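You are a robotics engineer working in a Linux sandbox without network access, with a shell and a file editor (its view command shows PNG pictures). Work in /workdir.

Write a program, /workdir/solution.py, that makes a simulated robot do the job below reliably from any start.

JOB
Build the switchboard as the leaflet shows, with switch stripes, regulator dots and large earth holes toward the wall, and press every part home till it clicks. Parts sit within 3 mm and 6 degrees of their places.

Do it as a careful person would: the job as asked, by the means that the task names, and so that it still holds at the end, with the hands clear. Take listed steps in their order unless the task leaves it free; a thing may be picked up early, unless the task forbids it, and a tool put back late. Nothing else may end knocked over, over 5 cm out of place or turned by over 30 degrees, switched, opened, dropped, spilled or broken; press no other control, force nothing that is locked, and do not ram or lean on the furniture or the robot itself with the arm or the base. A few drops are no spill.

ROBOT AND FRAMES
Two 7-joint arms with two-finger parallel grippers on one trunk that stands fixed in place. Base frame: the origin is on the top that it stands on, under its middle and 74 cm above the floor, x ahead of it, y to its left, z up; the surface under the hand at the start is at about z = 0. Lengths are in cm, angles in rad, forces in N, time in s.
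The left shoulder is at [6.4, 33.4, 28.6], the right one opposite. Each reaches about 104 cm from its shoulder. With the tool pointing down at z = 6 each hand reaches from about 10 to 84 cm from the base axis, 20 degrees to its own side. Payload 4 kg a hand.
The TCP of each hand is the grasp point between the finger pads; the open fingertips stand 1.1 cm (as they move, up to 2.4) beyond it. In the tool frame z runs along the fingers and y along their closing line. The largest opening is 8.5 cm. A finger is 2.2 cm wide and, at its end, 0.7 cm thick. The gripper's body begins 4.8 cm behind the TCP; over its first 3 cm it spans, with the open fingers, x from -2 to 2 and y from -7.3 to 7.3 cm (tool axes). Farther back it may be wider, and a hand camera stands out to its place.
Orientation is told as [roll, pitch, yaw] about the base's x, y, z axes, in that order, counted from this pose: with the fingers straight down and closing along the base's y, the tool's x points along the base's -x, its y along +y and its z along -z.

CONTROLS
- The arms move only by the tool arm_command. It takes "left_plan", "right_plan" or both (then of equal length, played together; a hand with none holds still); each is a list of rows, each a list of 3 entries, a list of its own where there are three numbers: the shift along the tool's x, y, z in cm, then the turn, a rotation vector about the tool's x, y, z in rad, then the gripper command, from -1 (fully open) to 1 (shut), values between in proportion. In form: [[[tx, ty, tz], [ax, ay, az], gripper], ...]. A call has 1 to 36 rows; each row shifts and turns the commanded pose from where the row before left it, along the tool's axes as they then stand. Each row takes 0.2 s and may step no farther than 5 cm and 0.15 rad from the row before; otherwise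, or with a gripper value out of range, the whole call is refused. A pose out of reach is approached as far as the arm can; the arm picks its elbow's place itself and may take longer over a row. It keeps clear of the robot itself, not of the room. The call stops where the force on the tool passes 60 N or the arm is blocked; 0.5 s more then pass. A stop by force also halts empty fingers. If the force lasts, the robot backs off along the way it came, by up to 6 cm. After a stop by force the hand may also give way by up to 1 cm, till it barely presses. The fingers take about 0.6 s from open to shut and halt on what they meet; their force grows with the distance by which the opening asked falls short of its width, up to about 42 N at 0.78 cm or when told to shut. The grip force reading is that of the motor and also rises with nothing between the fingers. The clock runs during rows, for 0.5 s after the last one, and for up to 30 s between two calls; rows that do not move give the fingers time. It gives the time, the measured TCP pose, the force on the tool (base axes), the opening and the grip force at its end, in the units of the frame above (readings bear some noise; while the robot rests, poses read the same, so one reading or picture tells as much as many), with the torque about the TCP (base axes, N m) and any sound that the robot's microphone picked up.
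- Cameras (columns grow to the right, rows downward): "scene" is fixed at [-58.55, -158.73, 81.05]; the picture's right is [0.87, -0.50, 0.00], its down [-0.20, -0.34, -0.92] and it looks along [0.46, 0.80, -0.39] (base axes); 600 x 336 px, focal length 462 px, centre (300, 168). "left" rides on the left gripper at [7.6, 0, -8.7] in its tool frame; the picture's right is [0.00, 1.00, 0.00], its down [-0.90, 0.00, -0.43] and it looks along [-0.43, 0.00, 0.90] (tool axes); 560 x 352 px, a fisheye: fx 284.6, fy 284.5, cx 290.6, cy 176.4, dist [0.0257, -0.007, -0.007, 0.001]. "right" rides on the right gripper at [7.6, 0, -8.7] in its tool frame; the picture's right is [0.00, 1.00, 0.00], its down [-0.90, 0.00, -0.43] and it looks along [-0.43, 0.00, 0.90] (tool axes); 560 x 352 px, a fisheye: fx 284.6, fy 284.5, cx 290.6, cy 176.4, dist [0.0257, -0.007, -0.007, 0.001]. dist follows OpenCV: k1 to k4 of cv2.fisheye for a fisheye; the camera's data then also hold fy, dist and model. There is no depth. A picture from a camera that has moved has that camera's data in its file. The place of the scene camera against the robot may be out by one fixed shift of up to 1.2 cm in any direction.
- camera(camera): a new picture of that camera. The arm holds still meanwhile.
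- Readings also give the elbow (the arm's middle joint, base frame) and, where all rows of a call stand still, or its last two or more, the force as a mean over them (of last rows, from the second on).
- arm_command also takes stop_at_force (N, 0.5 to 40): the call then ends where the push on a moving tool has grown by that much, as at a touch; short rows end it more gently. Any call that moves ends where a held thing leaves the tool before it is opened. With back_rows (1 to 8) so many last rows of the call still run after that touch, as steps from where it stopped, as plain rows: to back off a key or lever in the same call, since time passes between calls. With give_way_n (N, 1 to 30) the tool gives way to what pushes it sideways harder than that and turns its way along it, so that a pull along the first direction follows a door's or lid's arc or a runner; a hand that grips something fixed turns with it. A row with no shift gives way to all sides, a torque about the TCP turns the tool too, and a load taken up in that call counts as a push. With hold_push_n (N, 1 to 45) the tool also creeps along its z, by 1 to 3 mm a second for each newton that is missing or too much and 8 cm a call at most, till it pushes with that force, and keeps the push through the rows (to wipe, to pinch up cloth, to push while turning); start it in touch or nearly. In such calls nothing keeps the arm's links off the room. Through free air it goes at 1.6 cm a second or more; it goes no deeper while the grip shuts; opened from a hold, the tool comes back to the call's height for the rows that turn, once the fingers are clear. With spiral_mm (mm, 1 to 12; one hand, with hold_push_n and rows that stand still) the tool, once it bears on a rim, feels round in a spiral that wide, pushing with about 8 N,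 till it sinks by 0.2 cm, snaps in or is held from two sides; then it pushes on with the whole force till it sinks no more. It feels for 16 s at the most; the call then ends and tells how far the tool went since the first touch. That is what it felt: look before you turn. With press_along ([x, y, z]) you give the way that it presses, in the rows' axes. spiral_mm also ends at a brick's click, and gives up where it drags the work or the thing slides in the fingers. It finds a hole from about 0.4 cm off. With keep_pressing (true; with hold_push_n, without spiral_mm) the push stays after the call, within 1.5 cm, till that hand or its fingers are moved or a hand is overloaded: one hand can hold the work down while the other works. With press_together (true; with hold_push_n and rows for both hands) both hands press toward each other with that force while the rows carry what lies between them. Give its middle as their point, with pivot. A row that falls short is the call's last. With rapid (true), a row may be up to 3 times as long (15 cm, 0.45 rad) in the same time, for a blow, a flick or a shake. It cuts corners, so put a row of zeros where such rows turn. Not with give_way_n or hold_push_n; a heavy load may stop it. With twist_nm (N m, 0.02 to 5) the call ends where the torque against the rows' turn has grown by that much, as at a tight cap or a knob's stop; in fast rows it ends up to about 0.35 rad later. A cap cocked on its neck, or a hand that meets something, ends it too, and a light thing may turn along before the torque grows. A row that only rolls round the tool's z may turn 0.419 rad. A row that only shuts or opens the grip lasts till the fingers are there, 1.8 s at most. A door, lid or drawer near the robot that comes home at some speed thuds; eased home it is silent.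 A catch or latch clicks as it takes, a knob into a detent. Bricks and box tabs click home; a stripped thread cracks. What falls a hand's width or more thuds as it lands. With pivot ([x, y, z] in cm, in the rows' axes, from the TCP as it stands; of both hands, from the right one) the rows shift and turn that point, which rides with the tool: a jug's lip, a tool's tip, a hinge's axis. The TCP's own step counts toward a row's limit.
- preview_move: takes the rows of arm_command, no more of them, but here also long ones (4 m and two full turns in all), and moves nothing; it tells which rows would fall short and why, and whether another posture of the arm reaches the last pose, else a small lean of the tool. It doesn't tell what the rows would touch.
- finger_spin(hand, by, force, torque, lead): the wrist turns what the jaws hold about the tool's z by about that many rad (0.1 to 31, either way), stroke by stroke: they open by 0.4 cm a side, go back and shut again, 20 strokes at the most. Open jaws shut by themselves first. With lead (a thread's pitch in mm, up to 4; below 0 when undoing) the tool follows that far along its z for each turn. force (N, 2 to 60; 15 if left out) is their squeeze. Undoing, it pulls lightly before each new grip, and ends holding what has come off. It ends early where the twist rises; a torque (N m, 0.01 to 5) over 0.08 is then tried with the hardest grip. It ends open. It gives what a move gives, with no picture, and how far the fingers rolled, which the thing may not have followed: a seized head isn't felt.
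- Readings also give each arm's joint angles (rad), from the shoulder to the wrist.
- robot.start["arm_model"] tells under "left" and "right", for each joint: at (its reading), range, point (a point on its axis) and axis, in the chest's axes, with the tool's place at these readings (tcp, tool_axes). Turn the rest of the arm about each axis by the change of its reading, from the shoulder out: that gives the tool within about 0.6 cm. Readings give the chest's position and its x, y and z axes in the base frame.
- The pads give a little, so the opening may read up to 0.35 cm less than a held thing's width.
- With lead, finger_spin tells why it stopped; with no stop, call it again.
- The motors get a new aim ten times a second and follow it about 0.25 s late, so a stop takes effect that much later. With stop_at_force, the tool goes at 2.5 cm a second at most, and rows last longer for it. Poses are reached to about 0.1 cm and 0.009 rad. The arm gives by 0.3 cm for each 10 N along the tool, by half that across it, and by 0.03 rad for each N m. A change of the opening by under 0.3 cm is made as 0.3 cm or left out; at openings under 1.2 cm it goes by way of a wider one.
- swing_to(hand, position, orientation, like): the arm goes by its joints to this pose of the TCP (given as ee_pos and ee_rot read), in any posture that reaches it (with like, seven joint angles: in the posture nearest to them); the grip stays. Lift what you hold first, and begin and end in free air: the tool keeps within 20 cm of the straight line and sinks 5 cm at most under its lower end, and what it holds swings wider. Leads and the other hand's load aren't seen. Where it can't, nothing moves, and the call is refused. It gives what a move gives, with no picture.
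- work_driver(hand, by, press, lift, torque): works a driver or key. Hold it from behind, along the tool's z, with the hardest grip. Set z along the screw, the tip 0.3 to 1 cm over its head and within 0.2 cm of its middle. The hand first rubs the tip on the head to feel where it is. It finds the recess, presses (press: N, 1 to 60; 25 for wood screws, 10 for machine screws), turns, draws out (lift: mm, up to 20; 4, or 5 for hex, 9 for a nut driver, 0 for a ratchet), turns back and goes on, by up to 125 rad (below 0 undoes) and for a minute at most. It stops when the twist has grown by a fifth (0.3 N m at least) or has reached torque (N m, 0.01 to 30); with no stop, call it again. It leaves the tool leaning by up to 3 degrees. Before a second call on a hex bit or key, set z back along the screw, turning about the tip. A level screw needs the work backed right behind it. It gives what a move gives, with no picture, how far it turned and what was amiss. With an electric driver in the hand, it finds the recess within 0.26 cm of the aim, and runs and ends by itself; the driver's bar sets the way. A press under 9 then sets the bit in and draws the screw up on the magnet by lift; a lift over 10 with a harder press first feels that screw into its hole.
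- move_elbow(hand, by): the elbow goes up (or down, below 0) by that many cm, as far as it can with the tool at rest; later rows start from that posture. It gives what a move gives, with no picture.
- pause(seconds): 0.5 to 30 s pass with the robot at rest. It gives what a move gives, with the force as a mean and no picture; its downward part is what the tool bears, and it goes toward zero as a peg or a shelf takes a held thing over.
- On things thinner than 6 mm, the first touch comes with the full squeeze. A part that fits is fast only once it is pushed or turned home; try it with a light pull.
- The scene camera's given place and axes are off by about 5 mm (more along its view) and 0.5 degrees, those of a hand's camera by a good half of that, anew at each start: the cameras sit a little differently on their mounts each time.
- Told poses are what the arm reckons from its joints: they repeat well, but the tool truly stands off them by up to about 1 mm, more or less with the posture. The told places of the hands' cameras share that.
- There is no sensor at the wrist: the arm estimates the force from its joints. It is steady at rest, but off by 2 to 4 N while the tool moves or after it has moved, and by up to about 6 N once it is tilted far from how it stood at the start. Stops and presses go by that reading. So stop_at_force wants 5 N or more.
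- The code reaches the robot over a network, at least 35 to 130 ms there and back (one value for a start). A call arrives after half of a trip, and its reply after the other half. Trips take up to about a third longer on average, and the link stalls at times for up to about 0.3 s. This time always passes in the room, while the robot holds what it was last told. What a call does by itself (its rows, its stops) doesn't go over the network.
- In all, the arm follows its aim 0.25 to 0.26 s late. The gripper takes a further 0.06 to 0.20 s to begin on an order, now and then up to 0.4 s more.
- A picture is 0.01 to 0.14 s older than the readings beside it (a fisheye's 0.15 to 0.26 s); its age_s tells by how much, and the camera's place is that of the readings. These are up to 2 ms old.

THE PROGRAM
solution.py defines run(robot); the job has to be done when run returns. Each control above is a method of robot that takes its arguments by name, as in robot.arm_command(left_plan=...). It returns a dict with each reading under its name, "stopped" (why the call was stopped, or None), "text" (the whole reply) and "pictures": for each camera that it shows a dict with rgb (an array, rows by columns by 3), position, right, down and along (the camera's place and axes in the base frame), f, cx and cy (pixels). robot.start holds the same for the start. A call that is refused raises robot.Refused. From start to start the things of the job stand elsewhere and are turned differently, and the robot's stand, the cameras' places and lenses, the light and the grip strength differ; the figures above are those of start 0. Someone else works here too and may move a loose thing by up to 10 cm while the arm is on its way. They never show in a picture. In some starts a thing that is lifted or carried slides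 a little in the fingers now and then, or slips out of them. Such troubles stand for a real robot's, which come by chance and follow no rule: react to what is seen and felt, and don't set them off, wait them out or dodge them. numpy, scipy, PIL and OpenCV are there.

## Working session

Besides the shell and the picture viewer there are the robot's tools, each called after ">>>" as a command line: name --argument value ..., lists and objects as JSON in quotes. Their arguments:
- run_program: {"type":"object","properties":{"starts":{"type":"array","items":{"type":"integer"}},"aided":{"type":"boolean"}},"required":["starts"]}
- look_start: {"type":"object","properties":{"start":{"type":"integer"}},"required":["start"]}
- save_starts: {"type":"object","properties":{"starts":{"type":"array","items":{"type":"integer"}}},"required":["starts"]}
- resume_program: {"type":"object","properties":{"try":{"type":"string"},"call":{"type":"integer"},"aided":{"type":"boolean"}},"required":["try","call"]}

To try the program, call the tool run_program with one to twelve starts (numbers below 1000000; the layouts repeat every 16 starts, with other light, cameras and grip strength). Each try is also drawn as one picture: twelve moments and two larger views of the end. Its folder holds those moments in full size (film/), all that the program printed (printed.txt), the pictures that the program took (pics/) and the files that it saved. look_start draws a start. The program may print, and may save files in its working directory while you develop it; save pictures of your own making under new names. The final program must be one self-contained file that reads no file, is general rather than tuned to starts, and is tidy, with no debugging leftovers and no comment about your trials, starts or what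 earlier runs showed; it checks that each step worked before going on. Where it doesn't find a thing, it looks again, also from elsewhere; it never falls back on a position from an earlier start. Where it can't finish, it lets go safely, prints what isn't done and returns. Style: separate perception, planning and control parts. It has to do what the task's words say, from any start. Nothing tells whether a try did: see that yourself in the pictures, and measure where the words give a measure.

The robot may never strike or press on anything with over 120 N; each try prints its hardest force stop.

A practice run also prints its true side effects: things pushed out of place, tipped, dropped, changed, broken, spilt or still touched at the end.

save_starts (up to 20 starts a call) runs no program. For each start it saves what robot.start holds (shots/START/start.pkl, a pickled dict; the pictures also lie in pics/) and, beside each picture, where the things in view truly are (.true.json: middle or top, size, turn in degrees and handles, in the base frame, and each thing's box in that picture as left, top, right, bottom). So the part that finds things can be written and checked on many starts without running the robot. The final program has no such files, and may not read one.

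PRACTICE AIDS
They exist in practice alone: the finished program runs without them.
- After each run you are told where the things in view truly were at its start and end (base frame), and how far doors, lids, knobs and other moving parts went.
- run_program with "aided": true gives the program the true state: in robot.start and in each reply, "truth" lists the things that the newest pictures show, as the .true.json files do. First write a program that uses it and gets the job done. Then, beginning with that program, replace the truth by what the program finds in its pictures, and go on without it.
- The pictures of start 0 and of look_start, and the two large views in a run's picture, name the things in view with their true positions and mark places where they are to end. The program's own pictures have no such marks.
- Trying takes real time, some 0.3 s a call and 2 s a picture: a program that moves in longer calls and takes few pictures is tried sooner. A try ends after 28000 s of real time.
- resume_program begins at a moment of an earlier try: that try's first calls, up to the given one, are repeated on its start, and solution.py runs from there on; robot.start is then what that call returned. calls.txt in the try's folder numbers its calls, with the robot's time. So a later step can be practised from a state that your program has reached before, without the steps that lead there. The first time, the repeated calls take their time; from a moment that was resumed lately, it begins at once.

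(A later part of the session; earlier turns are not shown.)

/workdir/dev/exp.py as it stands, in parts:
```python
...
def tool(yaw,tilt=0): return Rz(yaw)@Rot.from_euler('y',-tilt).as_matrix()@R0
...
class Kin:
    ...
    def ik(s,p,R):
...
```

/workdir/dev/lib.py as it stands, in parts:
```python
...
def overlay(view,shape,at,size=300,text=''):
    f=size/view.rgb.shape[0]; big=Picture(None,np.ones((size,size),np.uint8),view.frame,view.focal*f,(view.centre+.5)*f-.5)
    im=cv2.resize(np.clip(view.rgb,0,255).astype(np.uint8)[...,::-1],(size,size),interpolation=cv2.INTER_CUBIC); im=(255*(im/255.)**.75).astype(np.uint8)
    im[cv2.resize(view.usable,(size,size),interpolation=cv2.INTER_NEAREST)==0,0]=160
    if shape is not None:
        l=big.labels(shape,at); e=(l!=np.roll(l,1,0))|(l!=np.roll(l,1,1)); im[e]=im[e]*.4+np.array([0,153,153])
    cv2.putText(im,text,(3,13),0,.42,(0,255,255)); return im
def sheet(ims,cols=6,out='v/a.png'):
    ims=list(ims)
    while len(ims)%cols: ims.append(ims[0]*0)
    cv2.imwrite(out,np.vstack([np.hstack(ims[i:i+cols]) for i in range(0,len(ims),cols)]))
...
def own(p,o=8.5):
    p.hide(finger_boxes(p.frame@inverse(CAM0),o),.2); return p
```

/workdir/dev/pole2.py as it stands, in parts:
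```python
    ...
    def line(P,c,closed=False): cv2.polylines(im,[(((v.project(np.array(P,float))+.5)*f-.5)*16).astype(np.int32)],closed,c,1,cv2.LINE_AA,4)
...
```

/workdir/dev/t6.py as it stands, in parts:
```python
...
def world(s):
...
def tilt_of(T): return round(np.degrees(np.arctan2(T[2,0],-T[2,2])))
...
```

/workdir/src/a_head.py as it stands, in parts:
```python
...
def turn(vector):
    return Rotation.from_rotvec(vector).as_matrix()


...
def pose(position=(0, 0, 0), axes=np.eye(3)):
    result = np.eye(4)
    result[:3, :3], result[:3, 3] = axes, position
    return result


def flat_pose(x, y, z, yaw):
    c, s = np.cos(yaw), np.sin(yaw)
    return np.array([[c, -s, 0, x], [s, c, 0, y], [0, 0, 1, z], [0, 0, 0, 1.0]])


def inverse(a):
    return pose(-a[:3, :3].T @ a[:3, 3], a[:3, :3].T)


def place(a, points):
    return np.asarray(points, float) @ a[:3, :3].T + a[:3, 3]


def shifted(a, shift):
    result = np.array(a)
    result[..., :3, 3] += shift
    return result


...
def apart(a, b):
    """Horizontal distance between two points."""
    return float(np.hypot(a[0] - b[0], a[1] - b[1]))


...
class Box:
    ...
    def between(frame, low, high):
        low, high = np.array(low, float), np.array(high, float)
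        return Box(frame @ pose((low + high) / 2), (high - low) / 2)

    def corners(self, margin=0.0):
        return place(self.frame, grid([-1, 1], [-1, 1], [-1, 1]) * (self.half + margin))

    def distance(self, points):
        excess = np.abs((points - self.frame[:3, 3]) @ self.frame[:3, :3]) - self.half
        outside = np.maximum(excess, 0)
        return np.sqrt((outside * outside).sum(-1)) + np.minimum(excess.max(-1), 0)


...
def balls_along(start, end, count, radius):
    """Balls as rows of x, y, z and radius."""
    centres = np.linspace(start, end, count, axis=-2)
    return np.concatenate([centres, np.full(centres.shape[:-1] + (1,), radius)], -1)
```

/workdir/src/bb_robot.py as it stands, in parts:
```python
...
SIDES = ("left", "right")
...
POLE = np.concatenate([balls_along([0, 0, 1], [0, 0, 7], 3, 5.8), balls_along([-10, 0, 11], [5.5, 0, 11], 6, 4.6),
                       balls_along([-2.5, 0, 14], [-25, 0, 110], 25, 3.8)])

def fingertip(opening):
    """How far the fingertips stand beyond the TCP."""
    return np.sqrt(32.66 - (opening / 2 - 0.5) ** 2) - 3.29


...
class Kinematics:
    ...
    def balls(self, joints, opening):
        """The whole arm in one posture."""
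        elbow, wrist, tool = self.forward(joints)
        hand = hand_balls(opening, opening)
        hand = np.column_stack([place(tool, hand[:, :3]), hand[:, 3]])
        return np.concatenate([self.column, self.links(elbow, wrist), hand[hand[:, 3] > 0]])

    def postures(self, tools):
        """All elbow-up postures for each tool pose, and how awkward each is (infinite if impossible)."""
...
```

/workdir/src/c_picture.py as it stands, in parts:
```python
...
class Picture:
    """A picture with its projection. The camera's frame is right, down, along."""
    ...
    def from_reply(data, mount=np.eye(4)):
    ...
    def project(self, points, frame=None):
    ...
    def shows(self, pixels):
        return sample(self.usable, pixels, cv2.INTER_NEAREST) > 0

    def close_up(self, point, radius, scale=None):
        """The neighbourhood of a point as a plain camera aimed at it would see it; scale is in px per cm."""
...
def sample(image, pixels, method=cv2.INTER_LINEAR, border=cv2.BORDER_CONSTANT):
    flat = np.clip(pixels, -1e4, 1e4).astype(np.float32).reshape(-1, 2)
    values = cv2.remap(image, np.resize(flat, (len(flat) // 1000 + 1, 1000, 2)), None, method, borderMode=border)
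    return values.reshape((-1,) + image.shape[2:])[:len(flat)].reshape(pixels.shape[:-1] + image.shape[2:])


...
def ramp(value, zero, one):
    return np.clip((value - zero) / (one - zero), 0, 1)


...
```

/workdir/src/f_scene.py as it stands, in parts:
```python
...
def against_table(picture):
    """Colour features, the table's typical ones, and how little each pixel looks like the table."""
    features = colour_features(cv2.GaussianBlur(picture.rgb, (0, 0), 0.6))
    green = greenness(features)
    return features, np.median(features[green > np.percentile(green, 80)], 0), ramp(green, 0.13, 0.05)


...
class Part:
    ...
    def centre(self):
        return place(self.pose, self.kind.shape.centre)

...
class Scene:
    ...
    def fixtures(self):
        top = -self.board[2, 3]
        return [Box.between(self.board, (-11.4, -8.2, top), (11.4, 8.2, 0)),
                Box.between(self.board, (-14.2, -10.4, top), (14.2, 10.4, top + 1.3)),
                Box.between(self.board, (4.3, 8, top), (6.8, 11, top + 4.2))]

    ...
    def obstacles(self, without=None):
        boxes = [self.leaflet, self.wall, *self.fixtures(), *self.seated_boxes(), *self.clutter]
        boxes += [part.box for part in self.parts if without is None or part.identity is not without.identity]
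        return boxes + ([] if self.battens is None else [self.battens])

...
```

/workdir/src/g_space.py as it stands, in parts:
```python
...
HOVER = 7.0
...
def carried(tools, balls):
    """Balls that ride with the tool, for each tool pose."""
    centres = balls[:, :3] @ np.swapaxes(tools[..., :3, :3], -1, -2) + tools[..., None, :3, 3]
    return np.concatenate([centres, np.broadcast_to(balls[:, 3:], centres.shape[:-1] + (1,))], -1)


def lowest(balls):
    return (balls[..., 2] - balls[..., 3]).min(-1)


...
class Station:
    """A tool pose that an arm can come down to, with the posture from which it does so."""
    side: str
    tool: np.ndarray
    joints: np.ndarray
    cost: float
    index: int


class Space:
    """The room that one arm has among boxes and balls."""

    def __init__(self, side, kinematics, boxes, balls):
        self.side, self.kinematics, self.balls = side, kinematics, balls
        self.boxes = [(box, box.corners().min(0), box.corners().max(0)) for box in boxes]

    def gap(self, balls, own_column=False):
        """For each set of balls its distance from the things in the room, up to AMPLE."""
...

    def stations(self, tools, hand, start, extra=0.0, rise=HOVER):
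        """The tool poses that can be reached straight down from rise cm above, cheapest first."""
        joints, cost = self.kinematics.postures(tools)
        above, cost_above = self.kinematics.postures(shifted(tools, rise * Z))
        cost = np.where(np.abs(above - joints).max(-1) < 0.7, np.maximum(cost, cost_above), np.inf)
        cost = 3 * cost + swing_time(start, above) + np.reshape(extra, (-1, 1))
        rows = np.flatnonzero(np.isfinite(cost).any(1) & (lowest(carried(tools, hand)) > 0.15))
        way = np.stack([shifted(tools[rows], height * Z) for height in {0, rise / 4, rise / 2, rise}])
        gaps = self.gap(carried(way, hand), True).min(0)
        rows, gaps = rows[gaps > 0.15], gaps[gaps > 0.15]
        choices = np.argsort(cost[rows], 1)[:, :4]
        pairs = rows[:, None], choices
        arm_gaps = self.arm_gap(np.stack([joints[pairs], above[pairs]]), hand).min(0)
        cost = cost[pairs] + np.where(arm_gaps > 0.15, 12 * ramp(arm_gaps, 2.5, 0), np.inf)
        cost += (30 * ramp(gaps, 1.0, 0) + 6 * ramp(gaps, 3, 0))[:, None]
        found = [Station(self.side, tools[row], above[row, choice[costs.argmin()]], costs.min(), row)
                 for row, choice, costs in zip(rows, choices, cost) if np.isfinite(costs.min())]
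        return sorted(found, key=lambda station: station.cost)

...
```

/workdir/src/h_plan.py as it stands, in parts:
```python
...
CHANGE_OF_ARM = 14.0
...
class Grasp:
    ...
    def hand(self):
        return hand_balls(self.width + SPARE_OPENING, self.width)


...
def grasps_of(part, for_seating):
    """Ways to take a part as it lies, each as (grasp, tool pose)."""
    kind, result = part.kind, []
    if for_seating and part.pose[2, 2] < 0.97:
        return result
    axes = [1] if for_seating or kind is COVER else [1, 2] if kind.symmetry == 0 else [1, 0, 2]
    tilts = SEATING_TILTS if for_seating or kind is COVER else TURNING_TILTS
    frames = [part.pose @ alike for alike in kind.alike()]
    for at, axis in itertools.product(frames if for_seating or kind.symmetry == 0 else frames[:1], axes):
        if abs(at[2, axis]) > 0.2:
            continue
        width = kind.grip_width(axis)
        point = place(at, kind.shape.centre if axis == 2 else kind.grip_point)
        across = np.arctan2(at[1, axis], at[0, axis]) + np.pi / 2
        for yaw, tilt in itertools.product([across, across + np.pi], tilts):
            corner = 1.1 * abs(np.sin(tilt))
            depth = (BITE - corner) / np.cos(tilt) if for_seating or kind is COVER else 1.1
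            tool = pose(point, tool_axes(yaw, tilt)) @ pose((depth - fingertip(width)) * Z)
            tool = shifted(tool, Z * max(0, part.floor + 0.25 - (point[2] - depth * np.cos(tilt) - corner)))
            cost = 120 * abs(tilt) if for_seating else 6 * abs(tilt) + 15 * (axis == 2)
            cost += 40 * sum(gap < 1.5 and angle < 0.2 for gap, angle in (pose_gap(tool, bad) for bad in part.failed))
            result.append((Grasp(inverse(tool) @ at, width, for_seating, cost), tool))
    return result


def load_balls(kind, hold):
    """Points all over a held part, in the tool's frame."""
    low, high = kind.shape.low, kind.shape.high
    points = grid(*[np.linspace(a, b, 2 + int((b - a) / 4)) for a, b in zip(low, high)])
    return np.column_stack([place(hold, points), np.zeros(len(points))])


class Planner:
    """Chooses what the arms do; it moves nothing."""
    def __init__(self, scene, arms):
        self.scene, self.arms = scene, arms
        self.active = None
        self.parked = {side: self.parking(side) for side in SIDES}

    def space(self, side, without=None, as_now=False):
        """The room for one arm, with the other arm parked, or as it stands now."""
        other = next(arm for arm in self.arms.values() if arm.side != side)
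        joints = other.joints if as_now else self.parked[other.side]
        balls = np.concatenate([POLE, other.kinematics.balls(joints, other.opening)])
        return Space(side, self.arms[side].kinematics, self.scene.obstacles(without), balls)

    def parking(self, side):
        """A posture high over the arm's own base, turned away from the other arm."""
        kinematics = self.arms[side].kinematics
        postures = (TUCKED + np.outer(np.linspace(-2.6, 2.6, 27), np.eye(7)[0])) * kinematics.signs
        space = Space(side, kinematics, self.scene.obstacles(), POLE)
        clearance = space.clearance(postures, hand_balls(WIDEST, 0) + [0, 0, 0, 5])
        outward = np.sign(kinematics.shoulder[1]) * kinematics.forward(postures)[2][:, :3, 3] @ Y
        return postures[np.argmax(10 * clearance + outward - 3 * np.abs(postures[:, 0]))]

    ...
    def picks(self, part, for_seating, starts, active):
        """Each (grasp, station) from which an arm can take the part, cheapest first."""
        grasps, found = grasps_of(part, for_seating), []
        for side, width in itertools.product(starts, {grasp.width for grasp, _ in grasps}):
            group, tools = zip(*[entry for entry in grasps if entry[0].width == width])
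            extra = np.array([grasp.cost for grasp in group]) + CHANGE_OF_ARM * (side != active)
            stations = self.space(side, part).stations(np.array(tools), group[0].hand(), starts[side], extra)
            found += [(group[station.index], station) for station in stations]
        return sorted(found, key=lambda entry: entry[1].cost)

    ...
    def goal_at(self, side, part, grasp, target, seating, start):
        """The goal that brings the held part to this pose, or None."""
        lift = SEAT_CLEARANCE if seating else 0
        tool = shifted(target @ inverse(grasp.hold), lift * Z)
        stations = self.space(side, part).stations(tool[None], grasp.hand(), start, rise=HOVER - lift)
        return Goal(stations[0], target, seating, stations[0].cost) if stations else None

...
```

View /workdir/v/a.png

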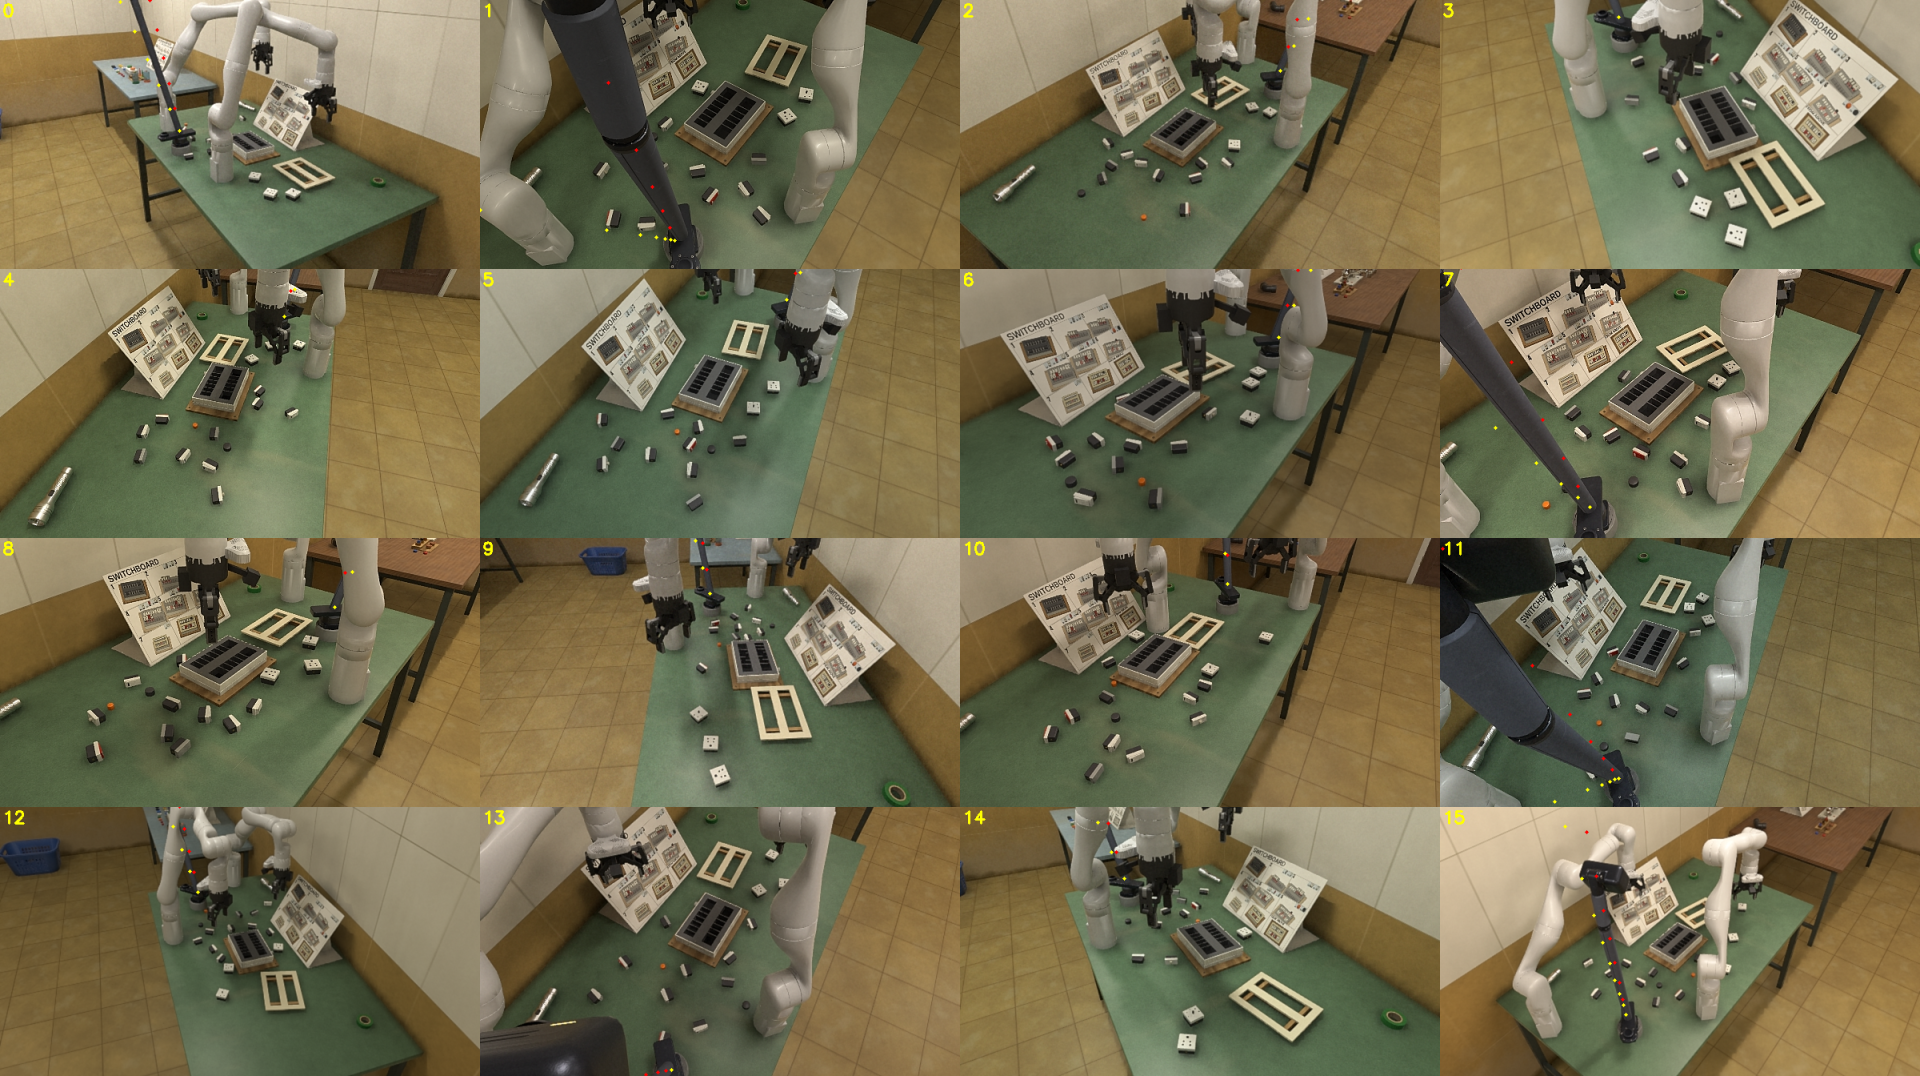

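```bash
cd /workdir; python - <<'EOF'
p='/workdir/src/bb_robot.py'; s=open(p).read()
a=s.index("POLE = "); b=s.index("def fingertip")
s=s[:a]+'''MAST_BALLS = np.concatenate([balls_along([0, 0, 1], [0, 0, 5.5], 3, 5.1), [[-15, 0, 87, 11]]])
MAST_BOXES = [Box.between(pose(), (-13.5, -3.6, 8.8), (8.5, 3.6, 12.9)),
              Box.between(pose((-1.3, 0, 12), turn(Y * -0.23)), (-3.8, -3, 0), (3.2, 3, 80))]


'''+s[b:]
open(p,'w').write(s)
p='/workdir/src/g_space.py'; s=open(p).read()
s=s.replace('''        self.side, self.kinematics, self.balls = side, kinematics, balls
        self.boxes = [(box, box.corners().min(0), box.corners().max(0)) for box in boxes]
''','''        self.side, self.kinematics, self.balls = side, kinematics, np.concatenate([MAST_BALLS, *balls])
        self.boxes = [(box, box.corners().min(0), box.corners().max(0)) for box in MAST_BOXES + boxes]
''').replace("def __init__(self, side, kinematics, boxes, balls):","def __init__(self, side, kinematics, boxes, *balls):")
s=s.replace('''    tool: np.ndarray
    joints: np.ndarray
    cost: float
    index: int
''','''    tool: np.ndarray
    hover: np.ndarray
    joints: np.ndarray
    cost: float
    index: int
''')
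s=s.replace('''extra=0.0, rise=HOVER):
        """The tool poses that can be reached straight down from rise cm above, cheapest first."""
        joints, cost = self.kinematics.postures(tools)
        above, cost_above = self.kinematics.postures(shifted(tools, rise * Z))
''','''extra=0.0, away=HOVER * Z):
        """The tool poses that can be reached in a straight line from this far away, cheapest first."""
        hovers = shifted(tools, away)
        (joints, cost), (above, cost_above) = self.kinematics.postures(tools), self.kinematics.postures(hovers)
''')
s=s.replace("way = np.stack([shifted(tools[rows], height * Z) for height in {0, rise / 4, rise / 2, rise}])","way = np.stack([tools[rows] + share * (hovers - tools)[rows] for share in (0, 0.25, 0.55, 1)])")
s=s.replace("Station(self.side, tools[row], above[row","Station(self.side, tools[row], hovers[row], above[row")
open(p,'w').write(s)
p='/workdir/src/h_plan.py'; s=open(p).read()
s=s.replace('''        balls = np.concatenate([POLE, other.kinematics.balls(joints, other.opening)])
        return Space(side, self.arms[side].kinematics, self.scene.obstacles(without), balls)
''','''        return Space(side, self.arms[side].kinematics, self.scene.obstacles(without),
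                     other.kinematics.balls(joints, other.opening))
''').replace("self.scene.obstacles(), POLE)","self.scene.obstacles())")
s=s.replace("start, rise=HOVER - lift)","start, away=(HOVER - lift) * Z)")
s=s.replace('''"""Ways to take a part as it lies, each as (grasp, tool pose)."""''','''"""Ways to take a part as it lies, each as (grasp, tool pose, way back from it)."""''')
s=s.replace("cost = 120 * abs(tilt) if for_seating","cost = 330 * abs(tilt) if for_seating")
s=s.replace('''            result.append((Grasp(inverse(tool) @ at, width, for_seating, cost), tool))
''','''            grasp = Grasp(inverse(tool) @ at, width, for_seating, cost)
            result.append((grasp, tool, HOVER * Z))
            if abs(tilt) > 0.3:
                result.append((replace(grasp, cost=cost + 10), tool, HOVER * (0.2 * Z - tool[:3, 2])))
''')
s=s.replace('''        for side, width in itertools.product(starts, {grasp.width for grasp, _ in grasps}):
            group, tools = zip(*[entry for entry in grasps if entry[0].width == width])
            extra = np.array([grasp.cost for grasp in group]) + CHANGE_OF_ARM * (side != active)
            stations = self.space(side, part).stations(np.array(tools), group[0].hand(), starts[side], extra)
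''','''        for side, width in itertools.product(starts, {entry[0].width for entry in grasps}):
            group, tools, aways = zip(*[entry for entry in grasps if entry[0].width == width])
            space, aways = self.space(side, part), np.array(aways)
            lifted = carried(np.array([[pose(share * away) for share in (0.3, 0.6)] for away in aways]),
                             load_balls(part.kind, part.pose))
            dragging = (aways[:, 2] < HOVER - 0.01) & (space.gap(lifted).min(1) < 0.3)
            extra = np.where(dragging, np.inf, [grasp.cost + CHANGE_OF_ARM * (side != active) for grasp in group])
            stations = space.stations(np.array(tools), group[0].hand(), starts[side], extra, aways)
''')
s=s.replace("if abs(tilt) > 0.3:\n                result.append((replace(grasp, cost=cost + 10), tool, HOVER * (0.2 * Z - tool[:3, 2])))","if abs(tilt) > 0.3:\n                result.append((replace(grasp, cost=cost + 10), tool, -HOVER * tool[:3, 2]))")
open(p,'w').write(s)
EOF
cat > dev/t7.py <<'EOF'
__name__='x'; exec(open('/workdir/dev/t6.py').read())
for s in range(16):
    S,arms=world(s); pl=Planner(S,arms); starts={c:a.joints for c,a in arms.items()}
    for p in S.parts:
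        P=pl.picks(p,False,starts,'left')
        if not P or P[0][1].cost>55:
            G=grasps_of(p,False); T=np.array([g[1] for g in G]); out=[]
            for c in SIDES:
                sp=pl.space(c,p); ik=np.isfinite(sp.kinematics.postures(T)[1]).any(1); gp=np.array([sp.gap(carried(g[1][None],g[0].hand()),True)[0] for g in G]); lo=np.array([lowest(carried(g[1],g[0].hand())) for g in G])>.15
                out.append((c,int(ik.sum()),int(((gp>.15)&lo).sum()),int((ik&lo&(gp>.15)).sum())))
            print(s,p.kind.name,p.centre.round(),place(inverse(S.ground),p.centre)[:2].round(),len(G),out,'best',P and round(P[0][1].cost),'near',np.sort([b.distance(p.centre) for b in S.obstacles(p)])[:3])
EOF
python dev/t7.py
```

```text
5 red switch [87. 25.  1.] [-30.  28.] 76 [('left', 16, 17, 0), ('right', 0, 17, 0)] best [] near [ 5.63 10.   11.1 ]
6 red switch [58. 18.  1.] [-4. 12.] 76 [('left', 68, 0, 0), ('right', 38, 0, 0)] best [] near [2.05 4.25 7.34]
8 red switch [52. 12.  1.] [-5. 13.] 76 [('left', 72, 2, 2), ('right', 44, 2, 2)] best [] near [2.95 5.15 6.45]
9 white switch [30. -8.  1.] [-18.   1.] 76 [('left', 72, 0, 0), ('right', 60, 0, 0)] best [] near [3.42 3.55 5.76]
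10 outlet [ 13. -43.   1.] [11. 16.] 76 [('left', 36, 0, 0), ('right', 28, 0, 0)] best [] near [2.77 5.9  6.48]
11 red switch [ 51. -11.   1.] [-6. 13.] 76 [('left', 44, 0, 0), ('right', 72, 0, 0)] best [] near [2.93 4.99 5.13]
13 white switch [ 31. -28.   1.] [ -8. -13.] 76 [('left', 58, 0, 0), ('right', 58, 0, 0)] best [] near [2.62 4.82 7.86]
13 indicator [ 42. -40.   1.] [  9. -13.] 76 [('left', 16, 6, 0), ('right', 60, 6, 0)] best [] near [ 2.95  5.15 13.27]
```

```bash
cd /workdir; cat > dev/t8.py <<'EOF'
__name__='x'; exec(open('/workdir/dev/t6.py').read())
ims=[]
for s,at in ((5,(87,25)),(10,(13,-43)),(13,(42,-40))):
    S,arms=world(s); pl=Planner(S,arms); p=min(S.parts,key=lambda p:apart(p.centre,at)); G=inverse(S.ground)
    print(s,'bases',[place(G,a.kinematics.shoulder)[:2] for a in arms.values()],'part',(G@p.pose)[:3].T.round(2).tolist())
    if s==5:
      for g,T,aw in grasps_of(p,False):
        sp=pl.space('left',p); ik=np.isfinite(sp.kinematics.postures(T[None])[1]).any(); ik2=np.isfinite(sp.kinematics.postures(shifted(T,aw)[None])[1]).any()
        b=carried(T,g.hand()); gs=np.array([sp.gap(x[None,None],True)[0] for x in b])
        if ik: print(round(g.width,1),tilt_of(T),(G@T)[:3,2],aw[2].round(),ik2,gs.min().round(1),g.hand()[gs.argmin()],place(G,b[gs.argmin(),:3]))
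    d=pickle.load(open(f'shots/{s}/start.pkl','rb'))
    for c in ('scene','left','right'):
        pic=Picture.from_reply(d['pictures'][c])
        if not pic.shows(pic.project(p.centre[None]))[0]: continue
        v=pic.close_up(p.centre+5*Z,26,10); im=overlay(v,p.kind.shape,p.pose,520,f'{s} {c}')
        for bx in [S.leaflet]+S.fixtures():
            q=(v.project(bx.corners())*520/v.rgb.shape[0]).astype(int)
            for i in range(8):
                for j in (1,2,4):
                    if i&j==0: cv2.line(im,tuple(q[i].tolist()),tuple(q[i|j].tolist()),(0,0,255))
        ims.append(im)
sheet(ims,3)
EOF
python dev/t8.py
```

```text
5 bases [array([ 22.93, -33.55]), array([68.77, 13.92])] part [[0.04, -0.06, 1.0], [0.84, 0.54, 0.0], [-0.54, 0.84, 0.07], [-29.21, 26.98, 0.95]]
4.5 28 [-0.26  0.39 -0.88] 7.0 True -2.9 [ 0.   5.4 -7.5  2.2] [-23.83  28.62   9.29]
4.5 28 [-0.26  0.39 -0.88] 6.0 True -2.9 [ 0.   5.4 -7.5  2.2] [-23.83  28.62   9.29]
4.5 35 [-0.31  0.48 -0.82] 7.0 True -3.4 [ 0.   5.4 -7.5  2.2] [-23.35  27.87   8.79]
4.5 35 [-0.31  0.48 -0.82] 6.0 True -3.4 [ 0.   5.4 -7.5  2.2] [-23.35  27.87   8.79]
4.5 45 [-0.39  0.59 -0.71] 7.0 True -4.0 [ 0.   5.4 -7.5  2.2] [-22.73  26.92   7.85]
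4.5 45 [-0.39  0.59 -0.71] 5.0 True -4.0 [ 0.   5.4 -7.5  2.2] [-22.73  26.92   7.85]
4.5 52 [-0.43  0.66 -0.62] 7.0 True -4.3 [ 0.   5.4 -7.5  2.2] [-22.35  26.34   7.06]
4.5 52 [-0.43  0.66 -0.62] 4.0 True -4.3 [ 0.   5.4 -7.5  2.2] [-22.35  26.34   7.06]
4.5 58 [-0.46  0.71 -0.53] 7.0 True -4.6 [ 0.   5.4 -7.5  2.2] [-22.07  25.91   6.3 ]
4.5 58 [-0.46  0.71 -0.53] 4.0 True -4.6 [ 0.   5.4 -7.5  2.2] [-22.07  25.91   6.3 ]
4.5 -28 [-0.26  0.39 -0.88] 7.0 True -2.9 [ 0.  -5.4 -7.5  2.2] [-23.83  28.62   9.29]
4.5 -28 [-0.26  0.39 -0.88] 6.0 True -2.9 [ 0.  -5.4 -7.5  2.2] [-23.83  28.62   9.29]
4.5 -35 [-0.31  0.48 -0.82] 7.0 True -3.4 [ 0.  -5.4 -7.5  2.2] [-23.35  27.87   8.79]
4.5 -35 [-0.31  0.48 -0.82] 6.0 True -3.4 [ 0.  -5.4 -7.5  2.2] [-23.35  27.87   8.79]
4.5 -42 [-0.36  0.56 -0.74] 7.0 True -3.8 [ 0.  -5.4 -7.5  2.2] [-22.9   27.19   8.16]
4.5 -42 [-0.36  0.56 -0.74] 5.0 True -3.8 [ 0.  -5.4 -7.5  2.2] [-22.9   27.19   8.16]
10 bases [array([ 68.3, -33.6]), array([22.45, 13.88])] part [[-0.98, 0.17, 0.0], [-0.17, -0.98, 0.0], [0.0, 0.0, 1.0], [10.54, 16.29, 0.0]]
13 bases [array([-69.44,  11.45]), array([-21.97, -34.39])] part [[0.05, -0.05, 1.0], [0.68, 0.73, 0.0], [-0.73, 0.68, 0.07], [10.1, -14.58, 0.95]]
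```

View /workdir/v/a.png

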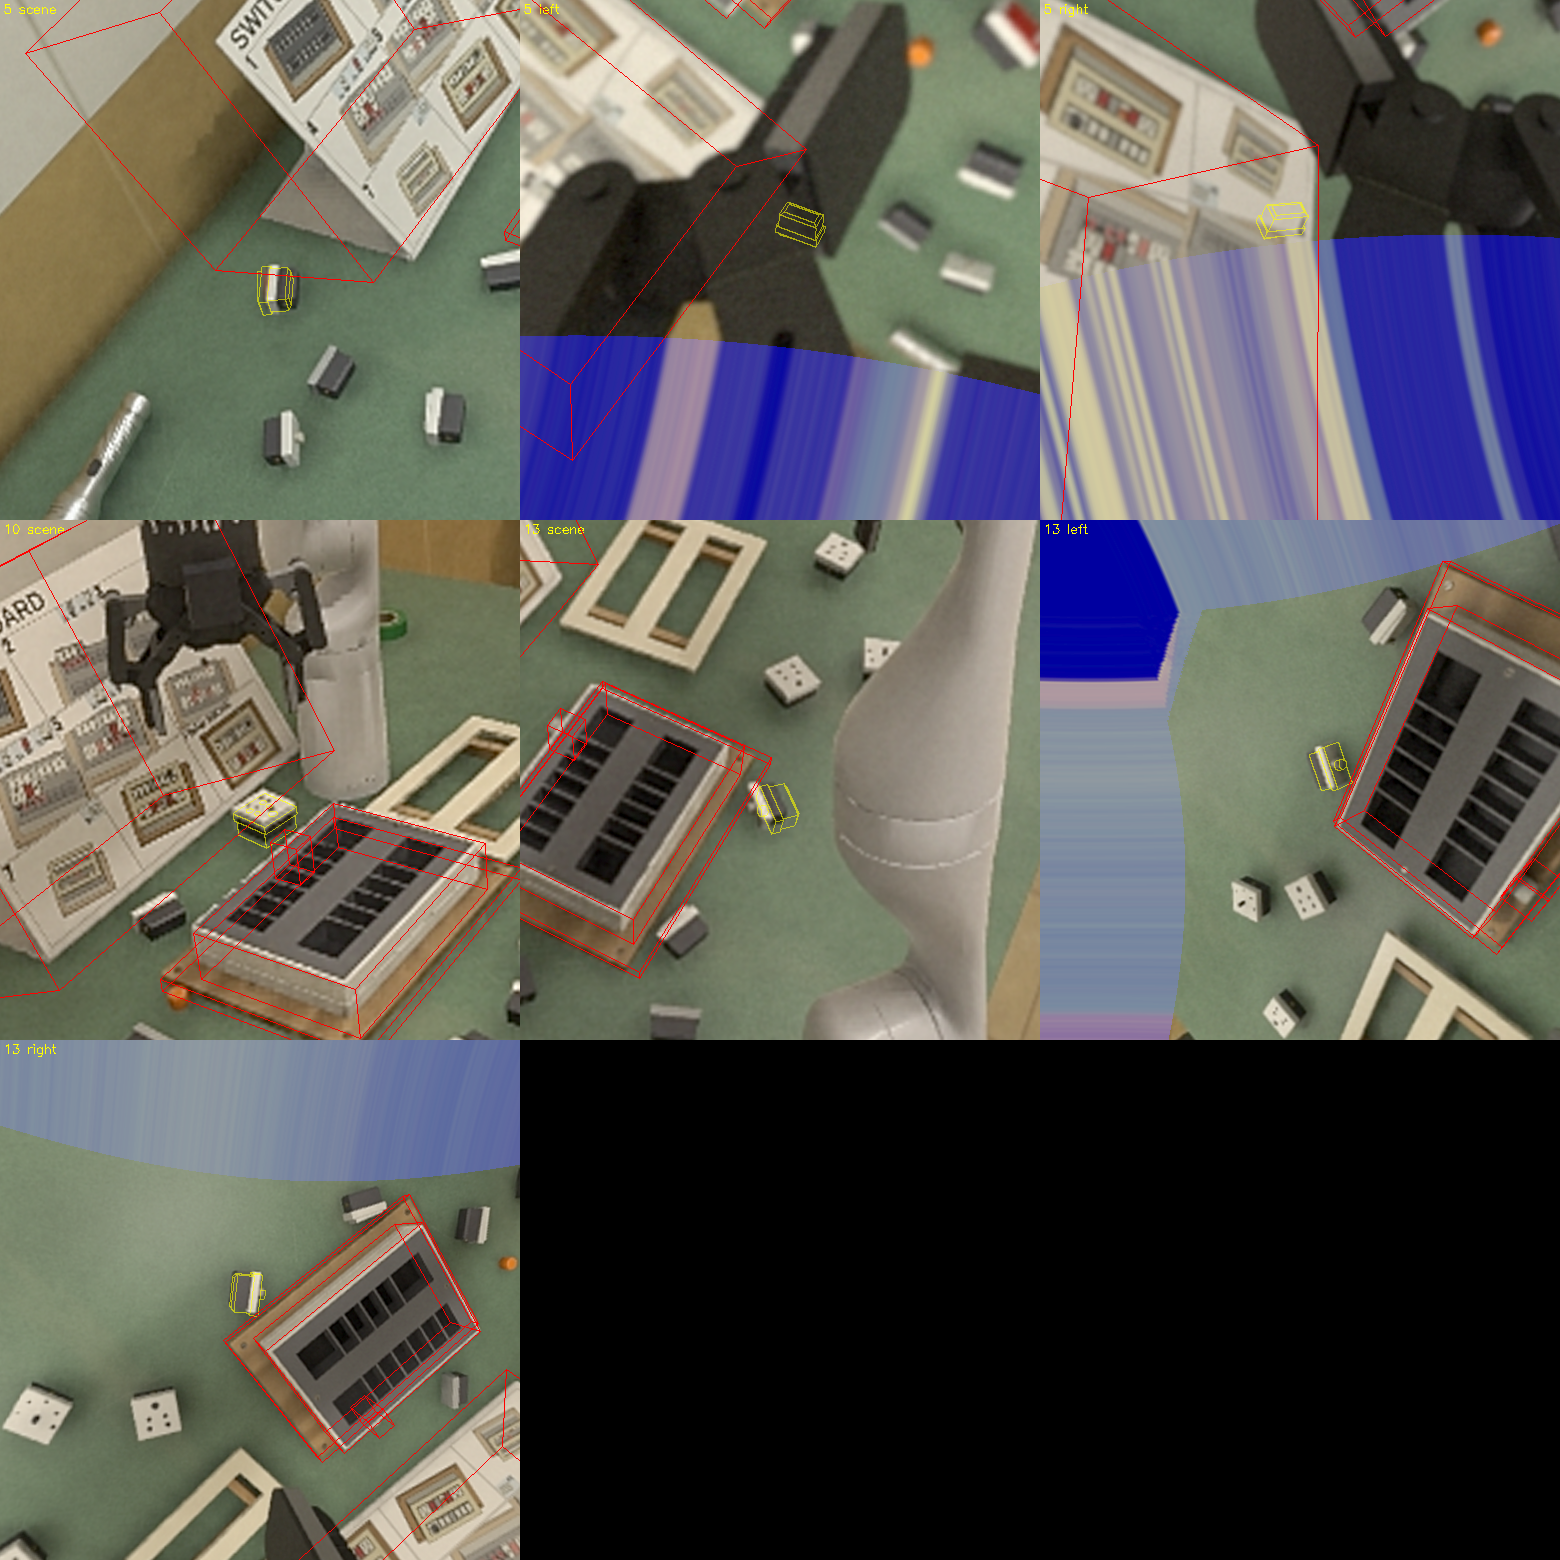

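```bash
cd /workdir; cat > dev/t9.py <<'EOF'
exec(open('/workdir/dev/lib.py').read())
boards=pickle.load(open('dev/boards2.pkl','rb'))
from scipy.optimize import minimize
# free fit of the sheet in start 0 from many hand pictures
G=shifted(boards[0],-5.15*Z); P=[]
for f in sorted(glob.glob('runs/003_start0/leaf*.pkl')+glob.glob('runs/004_start0/cal*.pkl')+glob.glob('runs/003_start0/board*.pkl')):
    P.append(own(Picture.from_reply(list(pickle.load(open(f,'rb'))['pictures'].values())[0],pose((.15,.1,.45)))))
d=pickle.load(open('shots/0/start.pkl','rb')); P+=[own(Picture.from_reply(d['pictures'][c],pose((.15,.1,.45)))) for c in SIDES]
def white(p):
    f,t,fo=against_table(p); return (fo*ramp(f[...,0]-t[0],.1,.4)*ramp(f[...,2],-.35,-.2)).astype(np.float32)
W=[white(p) for p in P]
def frame(x): return G@flat_pose(x[0],x[1],0,x[2]/20)@pose(axes=turn(X*x[3]/20))
def cost(x,o):
    F=frame(x); w,h=x[4]/2,x[5]; t=np.linspace(.03,.97,25); s=0
    for sg in (1,-1):
        e=sg*o; pts=np.r_[np.c_[(2*t-1)*w,0*t+e],np.c_[0*t-w+e,t*h],np.c_[0*t+w-e,t*h],np.c_[(2*t-1)*w,0*t+h-e]]; pts=place(F,np.c_[pts,0*pts[:,0]])
        for p,wh in zip(P,W): q=p.project(pts); s+=sg*(sample(wh,q)-.5)[p.shows(q)].sum()
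    return -s
x=np.array([-8,19.5,0,1.08*20,44,31.5])
for o in (1.2,.6,.3,.2):
    x=minimize(cost,x,args=(o,),method='Nelder-Mead',options=dict(initial_simplex=np.r_[[x],x+np.eye(6)*o*1.5],maxfev=500)).x; print(x,np.degrees(x[2:4]/20))
ims=[]
for p in P[-2:]+P[3:12:3]+P[12:16]:
    im=p.rgb.astype(np.uint8)[...,::-1].copy(); t=np.linspace(0,1,20)[:,None]; c=np.array([[-x[4]/2,0,0],[x[4]/2,0,0],[x[4]/2,x[5],0],[-x[4]/2,x[5],0]])
    for i in range(4): cv2.polylines(im,[p.project(place(frame(x),c[i]*t+c[i-1]*(1-t))).astype(np.int32)],False,(0,0,255))
    ims.append(im)
sheet(ims,3)
EOF
python dev/t9.py
```

```text
[-7.68 20.38 -0.78 21.11 42.69 32.87] [-2.22 60.48]
[-7.71 20.59 -0.9  21.14 42.47 33.29] [-2.59 60.55]
[-7.79 20.77 -0.83 21.35 42.53 33.11] [-2.37 61.17]
[-7.82 20.83 -0.88 21.47 42.34 33.23] [-2.52 61.51]
```

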